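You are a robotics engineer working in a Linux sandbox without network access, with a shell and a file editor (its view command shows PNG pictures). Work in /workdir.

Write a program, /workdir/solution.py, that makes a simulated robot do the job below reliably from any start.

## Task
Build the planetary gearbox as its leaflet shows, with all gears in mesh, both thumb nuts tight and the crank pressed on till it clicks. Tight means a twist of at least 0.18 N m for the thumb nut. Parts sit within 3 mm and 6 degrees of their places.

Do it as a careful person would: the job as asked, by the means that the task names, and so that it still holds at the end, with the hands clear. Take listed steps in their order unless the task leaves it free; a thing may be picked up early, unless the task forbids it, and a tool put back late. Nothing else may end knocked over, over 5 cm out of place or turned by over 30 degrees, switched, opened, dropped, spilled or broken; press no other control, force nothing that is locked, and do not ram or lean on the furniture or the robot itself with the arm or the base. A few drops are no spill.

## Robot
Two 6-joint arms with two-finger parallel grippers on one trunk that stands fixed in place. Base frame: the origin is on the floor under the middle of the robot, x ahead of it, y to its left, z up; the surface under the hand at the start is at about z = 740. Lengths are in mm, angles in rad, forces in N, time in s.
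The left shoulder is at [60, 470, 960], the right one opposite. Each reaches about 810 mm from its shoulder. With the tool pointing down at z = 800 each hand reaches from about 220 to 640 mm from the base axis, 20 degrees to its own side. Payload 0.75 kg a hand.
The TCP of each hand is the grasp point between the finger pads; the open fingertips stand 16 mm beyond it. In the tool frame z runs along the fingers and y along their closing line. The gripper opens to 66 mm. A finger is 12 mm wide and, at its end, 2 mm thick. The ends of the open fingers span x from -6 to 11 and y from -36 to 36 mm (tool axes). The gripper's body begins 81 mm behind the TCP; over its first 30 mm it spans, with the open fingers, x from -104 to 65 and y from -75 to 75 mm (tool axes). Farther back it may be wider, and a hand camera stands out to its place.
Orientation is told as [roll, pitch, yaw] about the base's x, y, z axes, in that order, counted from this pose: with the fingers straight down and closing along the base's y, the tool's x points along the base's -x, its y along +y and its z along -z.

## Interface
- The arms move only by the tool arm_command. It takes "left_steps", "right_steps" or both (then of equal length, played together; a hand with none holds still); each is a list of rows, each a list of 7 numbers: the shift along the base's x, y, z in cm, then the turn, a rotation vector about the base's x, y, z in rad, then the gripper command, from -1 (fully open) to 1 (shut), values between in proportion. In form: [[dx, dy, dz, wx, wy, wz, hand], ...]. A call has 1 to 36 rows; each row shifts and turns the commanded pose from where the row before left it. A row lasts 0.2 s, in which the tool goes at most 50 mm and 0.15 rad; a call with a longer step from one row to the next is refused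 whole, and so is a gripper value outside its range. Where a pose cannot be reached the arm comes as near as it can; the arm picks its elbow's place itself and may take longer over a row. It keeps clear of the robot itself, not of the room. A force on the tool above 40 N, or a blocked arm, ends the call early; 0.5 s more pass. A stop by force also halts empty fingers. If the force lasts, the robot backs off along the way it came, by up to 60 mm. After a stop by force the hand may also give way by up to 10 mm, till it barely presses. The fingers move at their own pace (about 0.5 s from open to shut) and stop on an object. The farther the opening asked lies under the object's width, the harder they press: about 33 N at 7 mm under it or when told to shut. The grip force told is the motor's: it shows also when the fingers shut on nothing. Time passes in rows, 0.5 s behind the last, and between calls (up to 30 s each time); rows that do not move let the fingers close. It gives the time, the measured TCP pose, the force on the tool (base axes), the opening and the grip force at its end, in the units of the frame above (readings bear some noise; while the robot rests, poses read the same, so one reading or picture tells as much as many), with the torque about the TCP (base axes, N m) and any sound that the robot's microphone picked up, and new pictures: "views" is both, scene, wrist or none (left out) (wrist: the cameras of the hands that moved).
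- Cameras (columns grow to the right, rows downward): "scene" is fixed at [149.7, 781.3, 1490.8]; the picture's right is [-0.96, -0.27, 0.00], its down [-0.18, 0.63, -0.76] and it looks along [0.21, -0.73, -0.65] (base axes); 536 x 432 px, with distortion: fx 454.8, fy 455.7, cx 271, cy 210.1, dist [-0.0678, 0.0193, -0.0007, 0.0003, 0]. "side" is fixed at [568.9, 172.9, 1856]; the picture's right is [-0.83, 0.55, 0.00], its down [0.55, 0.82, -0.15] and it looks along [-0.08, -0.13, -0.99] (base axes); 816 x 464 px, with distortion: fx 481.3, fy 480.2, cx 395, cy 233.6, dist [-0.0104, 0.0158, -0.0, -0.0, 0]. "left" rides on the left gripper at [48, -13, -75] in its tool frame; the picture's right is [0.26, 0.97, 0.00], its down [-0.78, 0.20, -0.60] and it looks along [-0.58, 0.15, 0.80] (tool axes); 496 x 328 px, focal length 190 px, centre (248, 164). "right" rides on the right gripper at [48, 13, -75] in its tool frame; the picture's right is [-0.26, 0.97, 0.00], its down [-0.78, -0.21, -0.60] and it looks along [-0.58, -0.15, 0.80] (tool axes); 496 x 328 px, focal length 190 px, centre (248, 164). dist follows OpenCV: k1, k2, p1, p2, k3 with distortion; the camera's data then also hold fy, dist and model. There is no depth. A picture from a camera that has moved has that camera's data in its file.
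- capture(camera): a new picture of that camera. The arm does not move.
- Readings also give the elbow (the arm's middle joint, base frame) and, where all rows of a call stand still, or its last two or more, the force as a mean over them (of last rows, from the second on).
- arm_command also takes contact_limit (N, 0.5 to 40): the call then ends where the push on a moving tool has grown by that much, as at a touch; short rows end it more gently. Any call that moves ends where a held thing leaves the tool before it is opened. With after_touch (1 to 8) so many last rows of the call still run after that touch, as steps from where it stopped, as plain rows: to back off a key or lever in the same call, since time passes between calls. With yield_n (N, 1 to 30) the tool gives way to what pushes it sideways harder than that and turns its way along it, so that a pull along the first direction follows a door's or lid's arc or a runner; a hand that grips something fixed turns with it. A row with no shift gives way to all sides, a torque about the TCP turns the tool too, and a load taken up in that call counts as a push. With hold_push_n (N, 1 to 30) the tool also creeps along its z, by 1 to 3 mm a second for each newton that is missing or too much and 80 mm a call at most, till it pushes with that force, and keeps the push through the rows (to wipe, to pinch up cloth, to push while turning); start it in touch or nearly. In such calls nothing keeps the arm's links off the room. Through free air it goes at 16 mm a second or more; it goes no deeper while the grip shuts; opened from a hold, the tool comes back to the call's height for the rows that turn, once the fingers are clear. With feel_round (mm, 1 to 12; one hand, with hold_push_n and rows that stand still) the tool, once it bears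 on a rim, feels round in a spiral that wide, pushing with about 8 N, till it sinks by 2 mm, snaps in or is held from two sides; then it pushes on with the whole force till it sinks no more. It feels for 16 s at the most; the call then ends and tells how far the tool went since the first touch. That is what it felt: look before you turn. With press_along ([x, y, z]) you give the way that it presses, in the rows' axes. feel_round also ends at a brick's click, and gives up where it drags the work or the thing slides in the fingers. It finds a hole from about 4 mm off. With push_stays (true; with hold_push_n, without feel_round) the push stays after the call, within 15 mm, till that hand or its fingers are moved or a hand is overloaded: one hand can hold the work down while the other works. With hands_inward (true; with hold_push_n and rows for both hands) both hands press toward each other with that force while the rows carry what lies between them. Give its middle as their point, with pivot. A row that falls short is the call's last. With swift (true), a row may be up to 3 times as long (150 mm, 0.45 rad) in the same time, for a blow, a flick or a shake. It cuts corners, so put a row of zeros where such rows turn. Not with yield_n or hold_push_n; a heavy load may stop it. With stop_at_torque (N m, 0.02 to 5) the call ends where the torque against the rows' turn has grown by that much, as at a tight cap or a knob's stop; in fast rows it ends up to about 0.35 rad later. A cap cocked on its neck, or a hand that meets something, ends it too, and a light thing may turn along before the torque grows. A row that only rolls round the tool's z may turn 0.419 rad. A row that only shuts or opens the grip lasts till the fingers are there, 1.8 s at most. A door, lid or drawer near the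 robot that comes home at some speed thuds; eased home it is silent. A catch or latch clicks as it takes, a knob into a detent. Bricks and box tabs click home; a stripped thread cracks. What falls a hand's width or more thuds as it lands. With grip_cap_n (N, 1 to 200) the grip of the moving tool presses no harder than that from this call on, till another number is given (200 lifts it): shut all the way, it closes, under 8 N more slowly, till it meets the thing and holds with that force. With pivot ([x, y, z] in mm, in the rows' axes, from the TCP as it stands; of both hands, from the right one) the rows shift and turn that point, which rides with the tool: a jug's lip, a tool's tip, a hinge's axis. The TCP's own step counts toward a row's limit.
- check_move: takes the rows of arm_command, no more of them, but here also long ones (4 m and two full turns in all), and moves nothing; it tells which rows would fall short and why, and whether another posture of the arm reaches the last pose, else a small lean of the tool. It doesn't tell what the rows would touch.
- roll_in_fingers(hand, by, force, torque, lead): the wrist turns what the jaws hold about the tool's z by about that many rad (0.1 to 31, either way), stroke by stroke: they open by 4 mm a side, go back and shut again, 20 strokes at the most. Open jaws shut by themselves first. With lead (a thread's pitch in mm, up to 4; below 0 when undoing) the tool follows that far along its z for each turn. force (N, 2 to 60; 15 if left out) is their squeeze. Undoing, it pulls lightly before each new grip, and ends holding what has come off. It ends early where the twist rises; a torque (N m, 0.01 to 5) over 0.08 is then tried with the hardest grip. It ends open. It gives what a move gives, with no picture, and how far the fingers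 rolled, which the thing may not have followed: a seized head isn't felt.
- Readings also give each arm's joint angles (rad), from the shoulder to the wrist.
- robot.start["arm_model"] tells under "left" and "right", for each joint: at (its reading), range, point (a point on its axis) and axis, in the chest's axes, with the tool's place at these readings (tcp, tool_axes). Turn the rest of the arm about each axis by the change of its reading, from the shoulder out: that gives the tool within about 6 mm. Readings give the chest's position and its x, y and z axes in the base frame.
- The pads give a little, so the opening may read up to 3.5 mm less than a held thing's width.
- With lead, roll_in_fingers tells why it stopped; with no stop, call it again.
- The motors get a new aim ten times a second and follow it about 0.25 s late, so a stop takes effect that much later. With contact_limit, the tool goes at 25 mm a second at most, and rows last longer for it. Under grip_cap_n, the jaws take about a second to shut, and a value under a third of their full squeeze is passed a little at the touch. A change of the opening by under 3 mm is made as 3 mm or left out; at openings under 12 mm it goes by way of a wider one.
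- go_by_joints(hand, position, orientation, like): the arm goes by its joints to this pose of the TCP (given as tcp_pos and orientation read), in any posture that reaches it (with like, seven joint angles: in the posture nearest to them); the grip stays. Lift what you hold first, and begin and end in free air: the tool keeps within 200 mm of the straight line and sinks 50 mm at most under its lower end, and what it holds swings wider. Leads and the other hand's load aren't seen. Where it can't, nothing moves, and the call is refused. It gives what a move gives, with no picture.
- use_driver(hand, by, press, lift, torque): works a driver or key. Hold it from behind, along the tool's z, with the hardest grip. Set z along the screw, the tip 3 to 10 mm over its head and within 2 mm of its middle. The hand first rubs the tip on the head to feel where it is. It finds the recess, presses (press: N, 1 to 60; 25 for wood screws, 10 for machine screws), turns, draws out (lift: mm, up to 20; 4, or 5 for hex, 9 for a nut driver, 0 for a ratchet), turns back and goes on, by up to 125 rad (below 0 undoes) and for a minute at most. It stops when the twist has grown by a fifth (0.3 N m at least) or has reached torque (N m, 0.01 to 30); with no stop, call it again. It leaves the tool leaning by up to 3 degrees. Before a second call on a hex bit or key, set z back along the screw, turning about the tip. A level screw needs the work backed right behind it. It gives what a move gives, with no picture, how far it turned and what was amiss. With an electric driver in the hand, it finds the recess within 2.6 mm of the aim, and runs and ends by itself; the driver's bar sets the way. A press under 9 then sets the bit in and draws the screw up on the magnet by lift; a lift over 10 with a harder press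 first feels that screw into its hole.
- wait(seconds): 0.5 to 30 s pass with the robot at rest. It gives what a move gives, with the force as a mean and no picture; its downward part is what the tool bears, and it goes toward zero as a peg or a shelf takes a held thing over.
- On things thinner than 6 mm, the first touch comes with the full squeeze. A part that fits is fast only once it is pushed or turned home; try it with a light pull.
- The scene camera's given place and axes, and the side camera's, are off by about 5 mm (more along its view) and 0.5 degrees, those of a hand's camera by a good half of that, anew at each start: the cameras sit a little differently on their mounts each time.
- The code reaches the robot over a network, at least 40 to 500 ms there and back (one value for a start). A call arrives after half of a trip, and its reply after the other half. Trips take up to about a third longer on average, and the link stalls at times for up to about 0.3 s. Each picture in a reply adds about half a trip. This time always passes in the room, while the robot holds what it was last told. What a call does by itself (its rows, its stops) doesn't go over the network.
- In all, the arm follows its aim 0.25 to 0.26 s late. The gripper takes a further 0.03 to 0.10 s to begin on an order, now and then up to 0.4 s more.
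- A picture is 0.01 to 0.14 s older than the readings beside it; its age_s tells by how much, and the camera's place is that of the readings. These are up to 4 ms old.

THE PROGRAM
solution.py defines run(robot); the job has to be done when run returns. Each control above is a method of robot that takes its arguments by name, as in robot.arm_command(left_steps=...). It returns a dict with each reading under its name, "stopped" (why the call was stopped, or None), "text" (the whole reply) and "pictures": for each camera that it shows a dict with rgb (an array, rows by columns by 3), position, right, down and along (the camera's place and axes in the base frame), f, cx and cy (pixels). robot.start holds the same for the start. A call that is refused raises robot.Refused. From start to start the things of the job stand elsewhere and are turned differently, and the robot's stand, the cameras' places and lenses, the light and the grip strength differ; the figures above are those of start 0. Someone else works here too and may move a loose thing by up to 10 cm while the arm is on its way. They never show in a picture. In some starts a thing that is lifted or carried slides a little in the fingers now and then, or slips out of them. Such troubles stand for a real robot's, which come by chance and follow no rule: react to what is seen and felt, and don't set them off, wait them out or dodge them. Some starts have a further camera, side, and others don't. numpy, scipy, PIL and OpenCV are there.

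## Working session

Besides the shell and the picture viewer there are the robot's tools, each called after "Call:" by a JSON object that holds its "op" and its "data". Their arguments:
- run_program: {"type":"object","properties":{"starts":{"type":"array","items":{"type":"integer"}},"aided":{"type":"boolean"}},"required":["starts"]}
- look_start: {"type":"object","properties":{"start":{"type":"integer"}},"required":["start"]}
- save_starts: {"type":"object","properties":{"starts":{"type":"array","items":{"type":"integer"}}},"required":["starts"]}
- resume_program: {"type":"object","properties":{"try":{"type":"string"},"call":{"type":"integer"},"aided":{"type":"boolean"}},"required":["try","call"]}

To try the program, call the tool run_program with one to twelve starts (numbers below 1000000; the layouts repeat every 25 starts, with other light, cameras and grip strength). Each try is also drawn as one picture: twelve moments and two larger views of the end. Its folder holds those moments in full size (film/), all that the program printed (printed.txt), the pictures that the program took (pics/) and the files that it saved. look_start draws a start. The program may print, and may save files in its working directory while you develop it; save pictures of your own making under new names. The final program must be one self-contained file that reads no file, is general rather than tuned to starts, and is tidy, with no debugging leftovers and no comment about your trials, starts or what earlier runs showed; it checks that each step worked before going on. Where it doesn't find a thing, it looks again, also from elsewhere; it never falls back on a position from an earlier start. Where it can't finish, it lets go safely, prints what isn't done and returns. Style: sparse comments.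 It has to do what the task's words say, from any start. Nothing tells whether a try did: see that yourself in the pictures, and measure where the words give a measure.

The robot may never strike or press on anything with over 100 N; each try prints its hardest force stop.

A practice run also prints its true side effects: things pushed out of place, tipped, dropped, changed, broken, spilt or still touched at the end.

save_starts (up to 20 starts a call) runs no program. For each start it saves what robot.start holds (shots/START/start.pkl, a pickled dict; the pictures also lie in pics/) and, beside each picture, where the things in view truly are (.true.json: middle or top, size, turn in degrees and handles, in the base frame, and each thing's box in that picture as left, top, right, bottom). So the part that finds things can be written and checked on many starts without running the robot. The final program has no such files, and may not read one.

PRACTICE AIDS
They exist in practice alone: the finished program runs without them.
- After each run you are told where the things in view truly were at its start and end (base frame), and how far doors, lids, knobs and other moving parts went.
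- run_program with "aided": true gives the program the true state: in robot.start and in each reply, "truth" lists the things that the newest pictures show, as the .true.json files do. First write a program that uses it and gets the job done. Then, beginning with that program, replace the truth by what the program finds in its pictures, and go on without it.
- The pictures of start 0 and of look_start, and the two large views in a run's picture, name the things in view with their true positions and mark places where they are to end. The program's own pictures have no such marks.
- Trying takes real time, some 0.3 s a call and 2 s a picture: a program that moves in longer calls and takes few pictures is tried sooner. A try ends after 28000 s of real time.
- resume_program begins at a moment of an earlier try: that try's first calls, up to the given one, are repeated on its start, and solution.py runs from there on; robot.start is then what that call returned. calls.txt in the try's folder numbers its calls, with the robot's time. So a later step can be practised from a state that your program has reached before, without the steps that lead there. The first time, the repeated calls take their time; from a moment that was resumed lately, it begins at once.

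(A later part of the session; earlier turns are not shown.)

```bash
cd /workdir; cat src/g_bench.py
```

```text
# ---------------------------------------------------------------- the bench

PUT_AREA = np.array([[258.0, -500.0], [640.0, 385.0]])
LEANS = (0, 12, -12, 22, -22, 29, -29, 35, -35, 40, -40, 44, -44, -48)


class Trouble(Exception):
    pass


class Part:
    """A part with its pose T. Once it is built in, seat is its pose on the base."""

    def __init__(self, name, footing, rest=0):
        self.name, self.shape, self.seat, self.tight = name, SHAPES[name], None, False
        self.lay(footing, rest)

    def lay(self, footing, rest):
        self.T, self.rest = footing @ RESTS[self.name][rest], rest

    @property
    def footing(self):
        return self.T @ inv(RESTS[self.name][self.rest])

    @property
    def middle(self):
        return apply(self.T, (self.shape.low + self.shape.high) / 2)

    @property
    def points(self):
        return apply(self.T, self.shape.skin)


def holds(name, rest):
    """Where the fingertips can take a part: their middle, the closing direction and the width."""
    if name == "ring":
        return [(polar(48.6, a) + 10 * UP, a, 11.5) for a in np.arange(5, 360, 10) * DEG if abs(np.sin(a)) > 0.7]
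    if name in ("green", "red"):
        height = 13.2 if name == "green" else 15.8
        return [(polar(10.6, a) + height * UP, a, 53.2) for a in np.arange(3) * 2 * PI / 3]
    if name == "bridge":
        return [(np.array([x, 0, 1.5]), PI / 2, 36.0) for x in (0, -20, 20)]
    if name == "crank" and rest:
        side = RESTS[name][rest][1, 2]
        return [(np.array([15.1, 5 * side, 3]), 0.0, 54.0), (np.array([0, 6 * side, 4]), PI / 2, 12.0)]
    if name == "crank":
        return [(np.array([0, 0, 3.5]), PI / 2, 24.0)]
    height, width = dict(base=(40, 10), bearing=(1.5, 24), planet=(7, 33), sun=(16.5, 18), nut=(4, 25))[name]
    return [(height * UP, a, width) for a in np.arange(15, 180, 30 if name == "planet" else 15) * DEG]


def spare_holds(name):
    """Holds that are only good for moving a part on the table: a carrier's pins."""
    pins = range(3) if name in ("green", "red") else ()
    return [(polar(PIN_R, k * 2 * PI / 3) + (SHAPES[name].high[2] - 10) * UP, a, 10.0) for k in pins for a in np.arange(0, 180, 20) * DEG]


class Grasp:
    """A way to hold a part; T is the tool's pose in the part's frame."""

    def __init__(self, arm, part, middle, closing, width, lean):
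        rise = 4 * np.cos(lean) + 5.25 * abs(np.sin(lean))
        pads = pose(middle + rise * UP, rot_z(closing - PI / 2) @ DOWN @ rot_y(lean))
        self.T = inv(RESTS[part.name][part.rest]) @ pads @ pose([0 if part.name == "nut" and not lean else -2.6, 0, 4 - TIP])
        self.arm, self.width, self.lean, self.cost = arm, width, lean, 0.0
        self.opening = min(width + 14, OPEN)


class Bench:
    """What is on the table, and how to look at it, pick it up and put it down."""

    def __init__(self, robot):
        self.robot = robot
        self.arms = [Arm(robot, name) for name in ("left", "right")]
        self.parts, self.groups, self.leaflet = [], [], np.zeros((0, 3))
        self.active, self.sweeps = None, 0

    def named(self, name):
        return [part for part in self.parts if part.name == name]

    def obstacles(self, near, without=(), within=190.0):
        points = np.vstack([self.leaflet] + [part.points for part in self.parts if part not in without])
        return points[norm(points[:, :2] - near[:2], axis=1) < within]

    def screens(self, near, without=()):
        return [(p.shape, p.T) for p in self.parts if p not in without and norm(p.middle - near) < 130]

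    # ------------------------------------------------ getting about

    def use(self, arm):
        """Only one arm works at a time; the other waits at its side."""
        if self.active not in (None, arm):
            self.park(self.active)
        self.active = arm

    def park(self, arm):
        self.travel(arm, pose([300, -450 * arm.side, 940], DOWN))

    def aloft(self, arm, T, height):
        T = shifted(T, UP * max(height - T[2, 3], 0))
        for _ in range(40):
            if arm.room(T) > 0 and T[0, 3] < 610:
                break
            T = shifted(T, 6 * unit((arm.shoulder - T[:3, 3]) * [1, 1, 0]))
        return T

    def travel(self, arm, T, **options):
        """Goes to T over everything on the way."""
        a, b = arm.tool[:3, 3], T[:3, 3]
        hang, spread = TIP + 4, 60.0
        if arm.held:
            hang = max(hang, a[2] - apply(arm.tool @ arm.carried, arm.held.shape.skin)[:, 2].min())
            spread = max(spread, norm(apply(arm.carried, arm.held.shape.skin)[:, :2], axis=1).max())
        points = np.vstack([p.points for p in self.parts if p is not arm.held] + [[*a[:2], TABLE + 25]])
        along = np.clip((points - a)[:, :2] @ (b - a)[:2] / max(norm((b - a)[:2]) ** 2, 1), 0, 1)
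        beside = norm((points - a - along[:, None] * (b - a))[:, :2], axis=1)
        height = points[beside < spread + 60, 2].max() + hang + 14
        for _ in range(6):
            start, end = (arm.solve(self.aloft(arm, U, height)) for U in (arm.tool, T))
            way = [arm.tool_at(q) for q in arm.straight(start, end, np.linspace(0, 1, 14)[1:-1])]
            if all(hand_gap(U, OPEN, self.obstacles(U[:3, 3], [arm.held])) > 6 for U in way):
                break
            height += 15
        stopped = arm.go(self.aloft(arm, arm.tool, height), self.aloft(arm, T, height), T, **options)
        if stopped:
            raise Trouble(f"the {arm.name} arm was stopped on its way: {stopped}")

    # ------------------------------------------------ looking

    def scan(self, arm, points, distance=270.0):
        self.use(arm)
        arm.set_opening(OPEN)
        pics = []
        for k, point in enumerate(points):
            T = arm.viewpoint(point, distance, arm.side * (0.6 if k % 2 else 0.16), max(point[0] - 480, 0) * 0.002)
            if T is not None:
                self.travel(arm, T)
                pics.append(arm.look())
        return pics

    def sweep(self):
        pics, shift = [], (0, 45, -45)[self.sweeps % 3]
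        self.sweeps += 1
        for arm in self.arms:
            rows = [(x, 410) for x in range(290, 700, 100)] + [(x, 90) for x in range(690, 200, -100)]
            pics += self.scan(arm, [np.array([x - abs(shift) / 2, shift - arm.side * y - 20, TABLE]) for x, y in rows])
        return pics

    def survey(self):
        """Finds all parts and the leaflet, and calibrates the arms on them."""
        for arm in self.arms:
            self.use(arm)
            arm.open_to(OPEN)
            self.park(arm)
            arm.find_mount([self.robot.start["pictures"][arm.name], arm.look().shot])
        sheet = find_leaflet(self.search(10))
        ys = np.arange(-LEAFLET_HALF - 8, LEAFLET_HALF + 9, 8) if sheet is not None else np.arange(-400, 401, 8)
        face = [[0.55 * z - 3, y, z] for y in ys for z in np.arange(0, 270, 12)]
        self.leaflet = apply(flat_pose(680, 0) if sheet is None else sheet, face)

    def search(self, doubt=3):
        """Looks all over the table for the parts that aren't built in, from new places while some are missing."""
        built = [part for part in self.parts if part.seat is not None]
        wanted = {name: n - sum(part.name == name for part in built) for name, n in COUNT.items()}
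        pics, sightings = [], []
        for _ in range(3):
            for pic in self.sweep():
                if built:
                    pic.hide(np.vstack([part.points for part in built]))
                pics.append(pic)
                sightings += detect(pic, [name for name in wanted if wanted[name]], doubt)
            for gate in (35, 18, 14) if doubt > 5 else (14,):
                groups = choose(gather(sightings, gate), wanted)
                footings = calibrate(self.arms, groups + self.groups)
            if len(groups) == sum(wanted.values()):
                break
        self.parts = built + [Part(g[0].name, footing, g[0].rest) for g, footing in zip(groups, footings)]
        self.groups += groups
        return pics

    def inspect(self, arm, part, reaches=(7, 4, 2), doubt=2.0):
        """Looks for a loose part where it is thought to be, and notes where it is."""
        pic = arm.look()
        doubt = 0.25 if part.name == "bearing" else doubt
        seen = sight(pic, part.name, part.footing, part.rest, doubt, reaches, self.screens(part.middle, [part]))
        if seen.fit.score < 0.42 or seen.fit.share < 0.3:
            return None
        part.lay(seen.T, seen.rest)
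        return seen

    # ------------------------------------------------ picking and putting

    def reach_cost(self, arm, T, opening, others, rise=45.0, least=1.5):
        """How awkward it is to bring the hand down to T; infinite where it can't be done."""
        room = min(arm.room(T), arm.room(shifted(T, rise * UP)))
        gap = min(hand_gap(T, opening, others), hand_gap(shifted(T, 45 * UP), OPEN, others)) if room > 0.02 else 0
        return 12 / (gap + 1.5 - least) + 0.1 / room + 0.3 * abs(arm.solve(T)[5]) if gap > least else np.inf

    def grasps(self, part, leans=(0,)):
        """The feasible grasps of a loose part, the best first."""
        others, own, found = self.obstacles(part.middle, [part]), part.points, []
        places = holds(part.name, part.rest) + (spare_holds(part.name) if leans == LEANS else [])
        for arm, (middle, closing, width), flip, lean in itertools.product(self.arms, places, (0, PI), leans):
            grasp = Grasp(arm, part, middle, closing + flip, width, lean * DEG)
            T = part.T @ grasp.T
            grasp.cost = self.reach_cost(arm, T, grasp.opening, others) + abs(lean) / 15 + 0.04 * norm(middle[:2])
            if grasp.cost < np.inf and hand_gap(T, grasp.opening, own) > 0.5:
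                found.append(grasp)
        return sorted(found, key=lambda grasp: grasp.cost)

    def pick(self, part, grasp):
        """Closes the fingers on the part."""
        arm, planned = grasp.arm, part.T
        self.use(arm)
        arm.set_opening(OPEN)
        self.travel(arm, shifted(part.T @ grasp.T, 45 * UP))
        seen = [self.inspect(arm, part)]
        if not seen[0] or norm(offset(planned, part.T)[:3]) > 15:
            raise Trouble(f"the {part.name} isn't where it was")
        arm.set_opening(grasp.opening)
        for height in (16, 0):
            target = shifted(self.levelled(part, planned) @ grasp.T, height * UP)
            arm.go(target, pace=12)
            arm.settle(target, *((0.7, 1.0) if height == 0 else (1.2, 3.0)))
            seen.append(self.inspect(arm, part, (3, 2), 1.0))
        if part.name != "bearing":
            self.groups.append([s for s in seen if s])
        arm.open_to(0)
        if abs(arm.width - grasp.width) > 5:
            self.let_go(arm, grasp.opening)
            raise Trouble(f"the {part.name} wasn't gripped")
        arm.held, arm.carried = part, inv(arm.tool) @ self.levelled(part, planned)
        arm.carried[1, 3] = inv(grasp.T)[1, 3]
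        arm.gripped = arm.carried

    def levelled(self, part, like):
        """The part's pose, lying flat and turned as much like the given pose as its symmetry allows."""
        footing, rest = part.footing, RESTS[part.name][part.rest]
        yaw = yaw_of(like @ inv(rest))
        yaw += wrap(yaw_of(footing) - yaw, PERIOD[part.name] or 1e-9)
        return flat_pose(*footing[:3, 3], yaw) @ rest

    def let_go(self, arm, opening, rise=45.0):
        arm.rest()
        arm.open_to(opening)
        arm.held = None
        arm.go(self.aloft(arm, arm.tool, arm.tool[2, 3] + rise), pace=15)

    def check_hold(self, arm, pic):
        """Refits the held part in the fingers, where it may have slid or swung."""
        part, pads = arm.held, pose([2.6, 0, TIP - 4])
        if arm.width < 3:
            arm.held = None
            raise Trouble(f"the {part.name} slipped out of the fingers")
        held, T = [(part.shape, inv(pads) @ arm.gripped)], inv(arm.mount) @ pads
        fit = fit_pose(pic, held, T, [1, 1, 1, 0.01, 0.01, 0.04], reaches=(5, 3, 2))
        slid = max((fit_pose(pic, held, nudged(T, [x, 0, z, 0, swing, 0]), [4, 1, 4, 0.02, 0.15, 0.05], prior=T)
                    for x, z, swing in ((0, 0, 0), (-3, 0, 0), (3, 0, 0), (0, 4, 0), (0, 0, 0.2), (0, 0, -0.2))), key=lambda f: f.score)
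        if slid.score > max(fit.score + 0.1, 0.4):
            arm.carried = arm.gripped = arm.mount @ slid.T @ held[0][1]
        elif fit.score > 0.3:
            arm.carried = arm.mount @ fit.T @ held[0][1]
        part.T = arm.tool @ arm.carried

    def lower(self, arm, T):
        """Lowers the tool to T in short steps, and tells how far above it something stopped it."""
        while True:
            height = max(-arm.miss(T)[2] - 8, -2.5)
            arm.go(shifted(T, height * UP), pace=4, free=False)
            if height < -2 or -arm.miss(T)[2] > height + 4.5:
                return -arm.miss(T)[2]

    def put(self, arm, T, opening):
        """Puts the held part down on the table, at the pose T."""
        part = arm.held
        self.travel(arm, shifted(T, 25 * UP) @ inv(arm.carried))
        self.check_hold(arm, arm.look())
        self.lower(arm, T @ inv(arm.carried))
        part.T = arm.tool @ arm.carried
        self.let_go(arm, opening)

    def spots(self, part, keep_out, rest):
        """Footings at which the part would lie clear of everything, with their costs."""
        free = np.zeros(((AREA[1] - AREA[0]) / GRID).astype(int), np.uint8)

        def cell(P):
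            return tuple(np.moveaxis(np.clip(((P[..., :2] - AREA[0]) / GRID).astype(int), 0, np.array(free.shape) - 1), -1, 0))
        (x0, x1), (y0, y1) = cell(PUT_AREA)
        free[x0:x1, y0:y1] = 1
        for P in [self.leaflet[self.leaflet[:, 2] < TABLE + 130], *keep_out] + [p.points for p in self.parts if p is not part]:
            cv2.fillConvexPoly(free, cv2.convexHull(np.int32(np.c_[cell(P)[::-1]])), 0)
        away = cv2.distanceTransform(free, cv2.DIST_L2, 3) * GRID
        outline = apply(RESTS[part.name][rest], part.shape.skin) * [1, 1, 0]
        outline = outline[np.unique((outline / 8).round(), axis=0, return_index=True)[1]]
        grid = np.array(list(itertools.product(*(np.arange(a, b, 15) for a, b in PUT_AREA.T))))
        far = np.min([norm(grid - arm.shoulder[:2], axis=1) for arm in self.arms], 0)
        effort = norm(grid - part.T[:2, 3], axis=1) / 300 + np.maximum(far - 530, 0) / 25
        found = []
        for yaw in yaw_of(part.footing) + np.arange(0, 360, 20) * DEG:
            clear = away[cell(grid[:, None] + (outline @ rot_z(yaw).T)[:, :2])].min(1)
            cost = effort + 40 / np.clip(clear, 1, 45) + 0.3 * abs(wrap(yaw - yaw_of(part.footing)))
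            found += [(cost[k], flat_pose(*grid[k], yaw=yaw)) for k in np.flatnonzero(clear > 14)]
        return sorted(found, key=lambda pair: pair[0])

    def plan_move(self, part, grasps, keep_out, serves, tips=()):
        """A grasp and a pose to put the part down in, if possible one that serves what comes next.
        With tips it is to stand up there, short of upright by one of these angles."""
        rest, plans = 0 if tips else part.rest, []
        spots = self.spots(part, keep_out, rest)
        for grasp in [g for arm in self.arms for g in [g for g in grasps if g.arm is arm][:4]]:
            ways = [(5 * abs(tip), self.tipped(part, grasp, tip)) for tip in tips] or [(0, RESTS[part.name][rest])]
            taken = []
            for (cost, footing), (extra, way) in itertools.product(spots, ways):
                T = footing @ way @ grasp.T
                if norm(T[:3, 3] - 200 * T[:3, 2] - grasp.arm.shoulder) > 603 or any(norm(T - U) < 25 for U in taken):
                    continue
                extra += self.reach_cost(grasp.arm, T, grasp.opening, self.obstacles(T[:3, 3], [part])) if grasp.arm.room(T) > 0.02 else np.inf
                if extra < np.inf:
                    plans.append((grasp.cost + cost + extra, grasp, footing, footing @ way))
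                    taken.append(T)
                    if len(taken) > 7:
                        break
        if not plans:
            raise Trouble(f"there is no way to move the {part.name}")
        plans.sort(key=lambda plan: plan[0])
        was = part.T, part.rest
        for _, grasp, footing, T in plans[:20] + plans[:1]:
            part.lay(footing, rest)
            if serves(part):
                break
        part.T, part.rest = was
        return grasp, T

    @staticmethod
    def tipped(part, grasp, tip):
        """The part's pose over its footing when it is tipped about its x and rests on an edge or a fingertip."""
        T = pose(R=rot([tip, 0, 0]))
        lowest = np.vstack([part.shape.skin, apply(grasp.T, [[-2.5, 0, TIP], [8, 0, TIP]])])
        return shifted(T, -UP * apply(T, lowest)[:, 2].min())

    def move_aside(self, part, serves, keep_out=()):
        grasp, T = self.plan_move(part, self.grasps(part, LEANS), keep_out, serves)
        self.pick(part, grasp)
        self.put(grasp.arm, T, grasp.opening)
        part.lay(on_table(part.footing), part.rest)
        self.inspect(grasp.arm, part)

    def set_down(self, arm):
        """Puts whatever the hand holds on a free spot."""
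        part = arm.held
        grasp = Grasp(arm, part, np.zeros(3), 0.0, arm.width, 0.0)
        grasp.T = inv(arm.carried)
        self.put(arm, self.plan_move(part, [grasp], (), self.grasps)[1], grasp.opening)
```

```bash
cd /workdir; cat src/b_shape.py src/c_parts.py src/d_vision.py
```

```text
# ---------------------------------------------------------------- shapes

class Shape:
    """A part made of upright cylinders (x, y, r, z0, z1), convex blocks and bores.

    It keeps sample points along its edges, and voxels to tell what it hides."""
    CELL = 0.5

    def __init__(self, paint, rounds=(), blocks=(), bores=(), metal=(), spacing=1.6):
        self.paint, self.spacing = paint, spacing
        self.rounds = [(*c, True) for c in rounds] + [(*c, False) for c in metal]
        corners = [np.array([[x - r, y - r, z0], [x + r, y + r, z1]]) for x, y, r, z0, z1, _ in self.rounds]
        corners = np.vstack(corners + list(blocks))
        self.low, self.high = corners.min(0), corners.max(0)
        self.origin = self.low - 2 * self.CELL
        self.solid = np.zeros(((self.high - self.origin) / self.CELL).astype(int) + 3, bool)
        edges = []
        for x, y, r, z0, z1, painted in self.rounds:
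            self._fill_round(x, y, r, z0, z1, True)
            edges += [self._rim(x, y, r, z0, 1, -1, painted), self._rim(x, y, r, z1, 1, 1, painted)]
        cut = [(x, y, r, z0, z1, False) for x, y, r, z0, z1 in bores]
        for c in cut:
            self._fill_round(*c)
        for block in blocks:
            edges += self._add_block(block)
        for c in cut:
            if c[2] < 20:
                self._fill_round(*c)
        for x, y, r, z0, z1 in bores:
            edges += [self._rim(x, y, r, z0, -1, -1, True), self._rim(x, y, r, z1, -1, 1, True)]
        edges = np.vstack(edges)
        P, N1, N2 = edges[:, :3], edges[:, 6:9], edges[:, 9:12]
        free = ~self.holds(P + 0.7 * N1 - 0.3 * N2) & ~self.holds(P + 0.7 * N2 - 0.3 * N1)
        blunt = (N1 * N2).sum(1) > 0.5
        self.edges = edges[np.where(blunt, ~self.holds(P + 0.6 * unit(N1 + N2)), free)]
        sides = [self._rim(x, y, r, z, 1, 1, 0)[:, :3] for x, y, r, z0, z1, _ in self.rounds for z in np.arange(z0 + 4, z1, 6)]
        skin = np.vstack([self.edges[:, :3], *sides])
        self.skin = skin[np.unique((skin / 3).round(), axis=0, return_index=True)[1]]

    def _cells(self, low, high):
        a, b = ((np.array([low, high]) - self.origin) / self.CELL).astype(int)
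        box = tuple(slice(max(i, 0), min(j + 1, n)) for i, j, n in zip(a, b, self.solid.shape))
        axes = [(np.arange(s.start, s.stop) + 0.5) * self.CELL + o for s, o in zip(box, self.origin)]
        return self.solid[box], np.meshgrid(*axes, indexing="ij", sparse=True)

    def _fill_round(self, x, y, r, z0, z1, value):
        cells, (X, Y, Z) = self._cells([x - r, y - r, z0], [x + r, y + r, z1])
        cells[((X - x) ** 2 + (Y - y) ** 2 < r * r) & (Z > z0) & (Z < z1)] = value

    def _rim(self, x, y, r, z, outward, upward, painted):
        a = np.linspace(0, 2 * PI, max(16, int(2 * PI * r / self.spacing)), endpoint=False)
        c, s, o = np.cos(a), np.sin(a), np.zeros(len(a))
        return np.c_[x + r * c, y + r * s, o + z, -s, c, o, outward * c, outward * s, o, o, o, o + upward, o + painted]

    def _add_block(self, V):
        hull = ConvexHull(V)
        cells, (X, Y, Z) = self._cells(V.min(0), V.max(0))
        inside = True
        for a, b, c, d in np.unique(hull.equations.round(5), axis=0):
            inside = inside & (a * X + b * Y + c * Z + d < 0)
        cells |= inside
        edges = []
        for i, others in enumerate(hull.neighbors):
            for j in others[others > i]:
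                n1, n2 = hull.equations[i, :3], hull.equations[j, :3]
                if n1 @ n2 < 0.99:
                    a, b = V[np.intersect1d(hull.simplices[i], hull.simplices[j])]
                    n = int(norm(b - a) / self.spacing + 0.3)
                    along = (np.arange(n)[:, None] + 0.5) / max(n, 1)
                    edges.append(np.c_[a + along * (b - a), np.tile(np.r_[unit(b - a), n1, n2, 1], (n, 1))])
        return edges

    def holds(self, P):
        i = ((P - self.origin) / self.CELL).astype(np.int32)
        np.clip(i, 0, np.array(self.solid.shape, np.int32) - 1, out=i)
        return self.solid[i[..., 0], i[..., 1], i[..., 2]]

    def blocks_rays(self, eye, P, beyond=False):
        """Whether the part lies on the way from the eye to each point (or behind it)."""
        length = norm(P - eye, axis=1)
        D = (P - eye) / length[:, None] + 1e-9
        a, b = (self.low - eye) / D, (self.high - eye) / D
        near, far = np.maximum(np.minimum(a, b).max(1), 0), np.maximum(a, b).min(1)
        near, far = (np.maximum(near, length), far) if beyond else (near, np.minimum(far, length))
        hit = np.zeros(len(P), bool)
        k = np.flatnonzero(far > near)
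        if len(k):
            n = int(min((far - near)[k].max() / 0.9, 70)) + 2
            t = near[k, None] + (far - near)[k, None] * np.linspace(0, 1, n)
            hit[k] = self.holds(eye + t[..., None] * D[k, None]).any(1)
        return hit

    def outline(self, eye):
        """The edge points seen from the eye: place, tangent, outward direction, and whether
        the part's paint ends there."""
        rows = [self.edges]
        for x, y, r, z0, z1, painted in self.rounds:
            d = eye[:2] - [x, y]
            if norm(d) > r + 1:
                z = np.arange(z0 + 1, z1 - 0.5, self.spacing)
                for side in (-1, 1):
                    n = polar(1, heading(d) + side * np.arccos(r / norm(d)))
                    toward = 0.1 * np.r_[unit(d), 0]
                    row = np.r_[x + r * n[0], y + r * n[1], 0, UP, n + toward, n - toward, painted]
                    rows.append(row + np.outer(z, np.eye(13)[2]))
        E = np.vstack(rows)
        view = unit(eye - E[:, :3])
        f1, f2 = (E[:, 6:9] * view).sum(1), (E[:, 9:12] * view).sum(1)
        rim = (f1 > 0) != (f2 > 0)
        crease = (np.minimum(f1, f2) > 0.15) & ((E[:, 6:9] * E[:, 9:12]).sum(1) < 0.3)
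        keep = (rim | crease) & (np.abs((E[:, 3:6] * view).sum(1)) < 0.97)
        E, view, rim = E[keep], view[keep], rim[keep]
        P, mean = E[:, :3], unit(E[:, 6:9] + E[:, 9:12])
        out = unit(np.cross(E[:, 3:6], view))
        out *= np.where((out * mean).sum(1) < 0, -1, 1)[:, None]
        probe = P + 0.6 * np.where(rim[:, None], out, mean)
        seen = ~self.blocks_rays(eye, probe)
        border = rim & (E[:, 12] > 0) & ~self.blocks_rays(eye, probe + 0.3 * out, beyond=True)
        return P[seen], E[seen, 3:6], out[seen], border[seen]


def slab(outline, z0, z1):
    return np.array([[x, y, z] for z in (z0, z1) for x, y in outline], float)


def around(block, n, phase=0.0):
    return [block @ rot_z(phase + 2 * PI * k / n).T for k in range(n)]


def tooth(root, tip, root_half, tip_half, z0, z1, point=2.0, drop=1.5):
    """A tooth on the x axis, with pointed ends."""
    flanks = slab([(root, -root_half), (root, root_half), (tip, -tip_half), (tip, tip_half)], z0 + point, z1 - point)
    return np.vstack([flanks, [[root, 0, z0], [root, 0, z1], [tip, 0, z0 + drop], [tip, 0, z1 - drop]]])


# ---------------------------------------------------------------- the parts

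STUD_X, PIN_R = 62.0, 30.0
D = dict(plate=10.0, foot=4.0, px=77.3, py=54.3, spacer_r=8.6, spacer_h=31.0, stud_r=2.5, stud_h=92.0, post_r=4.8, post_h=65.0, th_r=2.5, th_z=82.0, sx=62.0,
         root=12.0, tip=17.1, rh=2.2, th=0.6, point=1.4, drop=0.9, pl_hole=5.2, pl_phase=0.0,
         ring_r=54.5, ring_root=47.8, ring_tip=43.0, rrh=3.1, rth=0.7, ear_r=8.3, ear_hole=3.9, ring_phase=0.0, rpoint=1.8, rdrop=0.6,
         g_r=23.7, g_h=12.0, g_p0=12.0, g_p1=17.0, g_top=29.0, pin=5.0, pin_r=30.0, arm_end=37.3, arm_w=6.3, arm_root=13.0, arm_w0=12.0, hub_r=16.0, c_hole=5.2,
         r_p0=15.0, r_p1=20.0, r_top=32.2, r_phase=0.0,
         s_h=15.0, s_r1=9.0, s_h1=25.0, s_r2=6.0, s_top=36.0, s_phase=0.0,
         b_hole=5.3, b_w=3.1, b_cage=10.6, b_top=6.0, b_r=11.8, b_h=9.0, br_hole=9.5, br_ear=3.2, n_r=12.5, n_z=4.0, n_hole=3.3,
         k_hub=12.0, k_hub_h=11.5, k_len=34.2, k_w=8.4, k_end=8.2, k_a1=7.8, k_knob=7.0, k_top=30.4, k_hole=6.4)


def build(name, D=D):
    from types import SimpleNamespace
    d = SimpleNamespace(**D)

    def gear(z1, phase):
        return around(tooth(d.root - 0.5, d.tip, d.rh, d.th, 0, z1, d.point, d.drop), 12, phase)

    def arms(z0, z1):
        return around(slab([(d.arm_root - 8, -d.arm_w0), (d.arm_root - 8, d.arm_w0), (d.arm_end, -d.arm_w), (d.arm_end, d.arm_w)], z0, z1), 3)

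    def pins(z0, z1):
        return [(*polar(d.pin_r, k * 2 * PI / 3)[:2], d.pin, z0, z1) for k in range(3)]

    def rect(x, y, z):
        return slab([(-x, -y), (x, -y), (x, y), (-x, y)], 0, z)
    if name == "base":
        studs = [(s * d.sx, 0, r, z0, z1) for s in (-1, 1) for r, z0, z1 in ((d.spacer_r, d.plate, d.spacer_h), (d.stud_r, d.spacer_h, d.th_z), (d.th_r, d.th_z, d.stud_h))]
        return Shape(None, studs + [(0, 0, d.post_r, d.plate, d.post_h)], [rect(d.px, d.py, d.plate - d.foot) + d.foot * UP], spacing=2.5)
    if name == "bearing":
        return Shape(None, [(0, 0, d.b_r, 0, d.b_w), (0, 0, d.b_cage, d.b_w, d.b_h - d.b_w), (0, 0, d.b_r, d.b_h - d.b_w, d.b_h)],
                     bores=[(0, 0, d.b_hole, 0, d.b_h - 1), (0, 0, d.b_top, d.b_h - 1, d.b_h)], spacing=1.0)
    if name == "planet":
        return Shape("yellow", [(0, 0, d.root, 0, 14)], gear(14, d.pl_phase), [(0, 0, d.pl_hole, 0, 14)], spacing=1.3)
    if name == "ring":
        return Shape("blue", [(0, 0, d.ring_r, 0, 20)] + [(s * d.sx, 0, d.ear_r, 0, 20) for s in (-1, 1)],
                     around(tooth(d.ring_root + 0.5, d.ring_tip, d.rrh, d.rth, 0, 20, d.rpoint, d.rdrop), 36, d.ring_phase),
                     [(0, 0, d.ring_root, 0, 20)] + [(s * d.sx, 0, d.ear_hole, 0, 20) for s in (-1, 1)], spacing=2.2)
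    if name == "green":
        return Shape("green", [(0, 0, d.g_r, 0, d.g_h), (0, 0, d.hub_r, d.g_h, d.g_p1)], arms(d.g_p0, d.g_p1), [(0, 0, d.c_hole, 0, d.g_p1)], pins(d.g_p1, d.g_top))
    if name == "red":
        return Shape("red", [(0, 0, d.root, 0, d.r_p0), (0, 0, d.hub_r, d.r_p0, d.r_p1)], arms(d.r_p0, d.r_p1) + gear(d.r_p0 + 1, d.r_phase),
                     [(0, 0, d.c_hole, 0, d.r_p1)], pins(d.r_p1, d.r_top))
    if name == "sun":
        return Shape(None, [(0, 0, d.root, 0, d.s_h), (0, 0, d.s_r1, d.s_h, d.s_h1), (0, 0, d.s_r2, d.s_h1, d.s_top)], gear(d.s_h, d.s_phase), spacing=1.3)
    if name == "bridge":
        return Shape("black", blocks=[rect(72, 18, 8)], bores=[(0, 0, d.br_hole, 0, 8)] + [(s * d.sx, 0, d.br_ear, 0, 8) for s in (-1, 1)], spacing=2.0)
    if name == "nut":
        return Shape("black", [(0, 0, d.n_r, d.n_z, 14)], bores=[(0, 0, d.n_hole, 0, 14)], metal=[(0, 0, 8, 0, d.n_z)], spacing=1.0)
    if name == "crank":
        return Shape("orange", [(0, 0, d.k_hub, 0, d.k_hub_h), (d.k_len, 0, d.k_end, 0, d.k_a1), (d.k_len, 0, d.k_knob, d.k_a1, d.k_top)],
                     [slab([(8, -d.k_w), (8, d.k_w), (d.k_len, -d.k_end), (d.k_len, d.k_end)], 0, d.k_a1)], [(0, 0, d.k_hole, 0, d.k_hub_h)], spacing=1.2)


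SHAPES = {n: build(n) for n in "base bearing planet ring green red sun bridge nut crank".split()}


PERIOD = dict(base=PI, bearing=0, planet=PI / 6, ring=PI, green=2 * PI / 3, red=2 * PI / 3, sun=PI / 6, bridge=PI, nut=0, crank=2 * PI)
COUNT = dict(base=1, bearing=1, planet=6, ring=2, green=1, red=1, sun=1, bridge=1, nut=2, crank=1)
# How the parts can lie on the table: upright, but the crank also on either side.
RESTS = {name: [np.eye(4)] for name in SHAPES}
RESTS["crank"] += [pose([0, 0, 12], rot_y(6.8 * DEG) @ rot([side * 92 * DEG, 0, 0])) for side in (-1, 1)]

# ---------------------------------------------------------------- pictures

def ramp(x, low, high):
    return np.clip((x - low) / (high - low), 0, 1)


def sample(image, uv):
    flat = uv.reshape(len(uv), -1, 2).astype(np.float32)
    out = cv2.remap(image, flat, None, cv2.INTER_LINEAR, borderMode=cv2.BORDER_REPLICATE)
    return out.reshape(uv.shape[:-1] + image.shape[2:])


def slopes(image):
    return np.dstack([cv2.Sobel(image, cv2.CV_32F, 1, 0), cv2.Sobel(image, cv2.CV_32F, 0, 1)]) / 8


class Picture:
    """A picture, white balanced so that the table top reads 1."""

    def __init__(self, shot):
        self.shot, self.arm, self.q = shot, None, None
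        self.read = pose(shot["position"], np.c_[shot["right"], shot["down"], shot["along"]])
        self.f, self.centre = shot["f"], np.array([shot["cx"], shot["cy"]]) - 0.5
        self.raw = shot["rgb"].astype(np.float32)
        self.size = np.array(self.raw.shape[1::-1])
        self.free = np.ones(self.raw.shape[:2], np.float32)
        self.balance(self.raw[::3, ::3].reshape(-1, 3))

    def balance(self, pixels):
        level = pixels.mean(1)
        grey = pixels[(np.ptp(pixels, axis=1) < 0.22 * level) & (level > 75) & (level < 235)]
        self.rgb = self.raw / (np.median(grey, 0) if len(grey) > 100 else np.full(3, 150, np.float32))
        self._paints = {}

    @property
    def eye(self):
        return self.arm.eye(self.q)

    def project(self, Q):
        return Q[..., :2] / np.maximum(Q[..., 2:], 1.0) * self.f + self.centre

    def rays(self, uv):
        uv = (np.asarray(uv, float) - self.centre) / self.f
        return unit(np.concatenate([uv, np.ones(uv.shape[:-1] + (1,))], -1))

    def inside(self, uv, margin=2):
        return ((uv > margin) & (uv < self.size - 1 - margin)).all(-1)

    def hide(self, points):
        uv = self.project(apply(inv(self.eye), points))
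        cv2.fillConvexPoly(self.free, cv2.convexHull(np.clip(uv, -3000, 3000).astype(np.int32)), 0)

    def paint(self, name):
        """How much each pixel looks like that paint, from 0 to 1."""
        if name not in self._paints:
            r, g, b = cv2.split(cv2.GaussianBlur(self.rgb, (0, 0), 0.6))
            top = np.maximum(np.maximum(r, g), b) + 0.08
            low = np.minimum(np.minimum(r, g), b)
            hue, tint = (g - b) / np.maximum(r - b, 0.02), (top - 0.08 - low) / top
            self._paints[name] = {
                "yellow": lambda: ramp((r - b) / top, 0.18, 0.38) * ramp(hue, 0.48, 0.6) * ramp(hue, 1.2, 1.05),
                "orange": lambda: ramp((r - b) / top, 0.25, 0.45) * ramp(hue, 0.15, 0.24) * ramp(hue, 0.58, 0.48),
                "red": lambda: ramp((r - g) / top, 0.15, 0.33) * ramp(hue, 0.24, 0.14),
                "green": lambda: ramp((g - r) / top, 0.12, 0.28) * ramp((g - b) / top, 0.08, 0.18),
                "blue": lambda: ramp((b - r) / top, 0.2, 0.38) * ramp((b - g) / top, 0.1, 0.2),
                "black": lambda: ramp(top, 0.9, 0.65) * ramp(tint, 0.4, 0.25),
                "paper": lambda: ramp(low, 1.12, 1.3),
                "table": lambda: ramp(low, 0.5, 0.65) * ramp(low, 1.35, 1.18) * ramp(tint, 0.25, 0.15),
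                "metal": lambda: cv2.dilate(ramp(norm(slopes(g), axis=2), 0.012, 0.04), np.ones((3, 3)))
                * ramp(cv2.blur(tint, (5, 5)), 0.26, 0.16) * ramp(cv2.blur(g, (7, 7)), 0.55, 0.7),
            }[name]().astype(np.float32)
        return self._paints[name]


class Edges:
    """The places across a model's edges where the picture has an edge."""
    STEP, PEAKS = 0.5, 4

    def __init__(self, pic, T, parts, screens, reach):
        eye, found, whole = inv(T)[:3, 3], [], 1
        for shape, place in parts:
            P, along, out, border = shape.outline(apply(inv(place), eye))
            P, along, out = apply(place, P), along @ place[:3, :3].T, out @ place[:3, :3].T
            Q, whole = apply(T, P), whole + len(P)
            uv = pic.project(Q)
            keep = pic.inside(uv, 3) & (Q[:, 2] > 15)
            if keep.any():
                keep &= sample(pic.free, uv[:, None])[:, 0] > 0.5
            for other, spot in [*parts, *screens]:
                if spot is not place and keep.any():
                    back = inv(spot)
                    keep[keep] = ~other.blocks_rays(apply(back, eye), apply(back, P[keep] + 0.7 * out[keep]))
            if keep.any():
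                P, uv = P[keep], uv[keep]
                t = unit(pic.project(apply(T, P + 0.1 * along[keep])) - uv)
                n = t[:, ::-1] * [1, -1]
                n *= np.sign(((pic.project(apply(T, P + 0.1 * out[keep])) - uv) * n).sum(1) + 1e-9)[:, None]
                found.append((P, uv, n, *self._peaks(pic, uv, n, t, reach, shape.paint, border[keep])))
        self.count = sum(len(f[0]) for f in found)
        self.share = self.count / whole
        if found:
            self.P, self.uv, self.n, self.at, self.power, self.worth = map(np.concatenate, zip(*found))

    def _peaks(self, pic, uv, n, t, reach, paint, border):
        s = np.arange(-reach - 2, reach + 2.1, self.STEP)
        line = uv[:, None] + s[:, None] * n[:, None]
        colour = sum(sample(pic.rgb, line + k * t[:, None]) for k in (-0.7, 0, 0.7)) / 3
        slope = norm(colour[:, 2:] - colour[:, :-2], axis=2) / (2 * self.STEP * np.sqrt(3))
        slope = cv2.GaussianBlur(slope, (5, 1), 0.9)[:, 2:-2]
        power = slope ** 2 / (slope ** 2 + (0.035 * (colour[:, 3:-3].mean(2) + 0.3)) ** 2)
        worth = np.ones(len(uv))
        if paint:
            like = sample(pic.paint(paint), line)
            within, beyond = like[:, :-6], like[:, 6:]
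            power *= np.where(border[:, None], 0.05 + 0.95 * within * (1 - 0.75 * beyond),
                              0.05 + 0.95 * np.maximum(within, beyond))
            worth[~border] = 0.6
        power *= (sample(pic.free, line[:, 3:-3]) > 0.5) & pic.inside(line[:, 3:-3], 1)
        a, b, c = slope[:, :-2], slope[:, 1:-1], slope[:, 2:]
        power = power[:, 1:-1] * ((b > a) & (b >= c)) * (0.5 + 0.5 * b / (b.max(1, keepdims=True) + 1e-6))
        at = s[4:-4] + self.STEP * np.clip(0.5 * (a - c) / np.minimum(a - 2 * b + c, -1e-9), -1, 1)
        best = np.argsort(-power, axis=1)[:, :self.PEAKS]
        return np.take_along_axis(at, best, 1), np.take_along_axis(power, best, 1), worth

    def pull(self, pic, T, width):
        """Residuals across the edges at pose T, their weights and their Jacobian."""
        Q = apply(T, self.P)
        gap = self.at - ((pic.project(Q) - self.uv) * self.n).sum(1)[:, None]
        w = self.power * np.exp(-0.5 * (gap / width) ** 2)
        mass = w.sum(1)
        residual = (w * gap).sum(1) / (mass + 1e-9)
        g = np.c_[self.n, -(self.n * Q[:, :2]).sum(1) / Q[:, 2]] * (pic.f / Q[:, 2:]) @ T[:3, :3]
        return residual, self.worth * 1.2 * mass / (mass + 0.2), np.c_[g, np.cross(self.P, g)], w.max(1)


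class Fit:
    def __init__(self, T, score=0.0, count=0, share=0.0, info=None):
        self.T, self.score, self.count, self.share = T, score, count, share
        self.info = np.zeros((6, 6)) if info is None else info


def fit_pose(pic, parts, T, spread, screens=(), reaches=(8, 4, 2), prior=None):
    """Fits rigidly joined (shape, place) parts to a picture. T takes their frame to the
    camera's; spread is its doubt in mm and rad along their axes. The screens, given in
    the camera's frame, only hide."""
    prior = T if prior is None else prior
    stiff = np.diag(np.asarray(spread, float) ** -2.0)
    for reach in reaches:
        edges = Edges(pic, T, parts, [(s, inv(T) @ place) for s, place in screens], reach + 1)
        if edges.count < 12:
            return Fit(T)
        for width in np.maximum(reach * np.array([0.6, 0.6, 0.5, 0.4, 0.3, 0.3]), 0.7):
            r, w, J, near = edges.pull(pic, T, width)
            w = w / (1 + 0.4 * width ** 2)
            info = J.T @ (J * w[:, None])
            T = nudged(T, np.linalg.solve(info + stiff, J.T @ (w * r) + stiff @ offset(T, prior)))
    near = edges.pull(pic, T, 0.9)[3]
    return Fit(T, float(np.average(near, weights=edges.worth)), edges.count, edges.share, info)
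```

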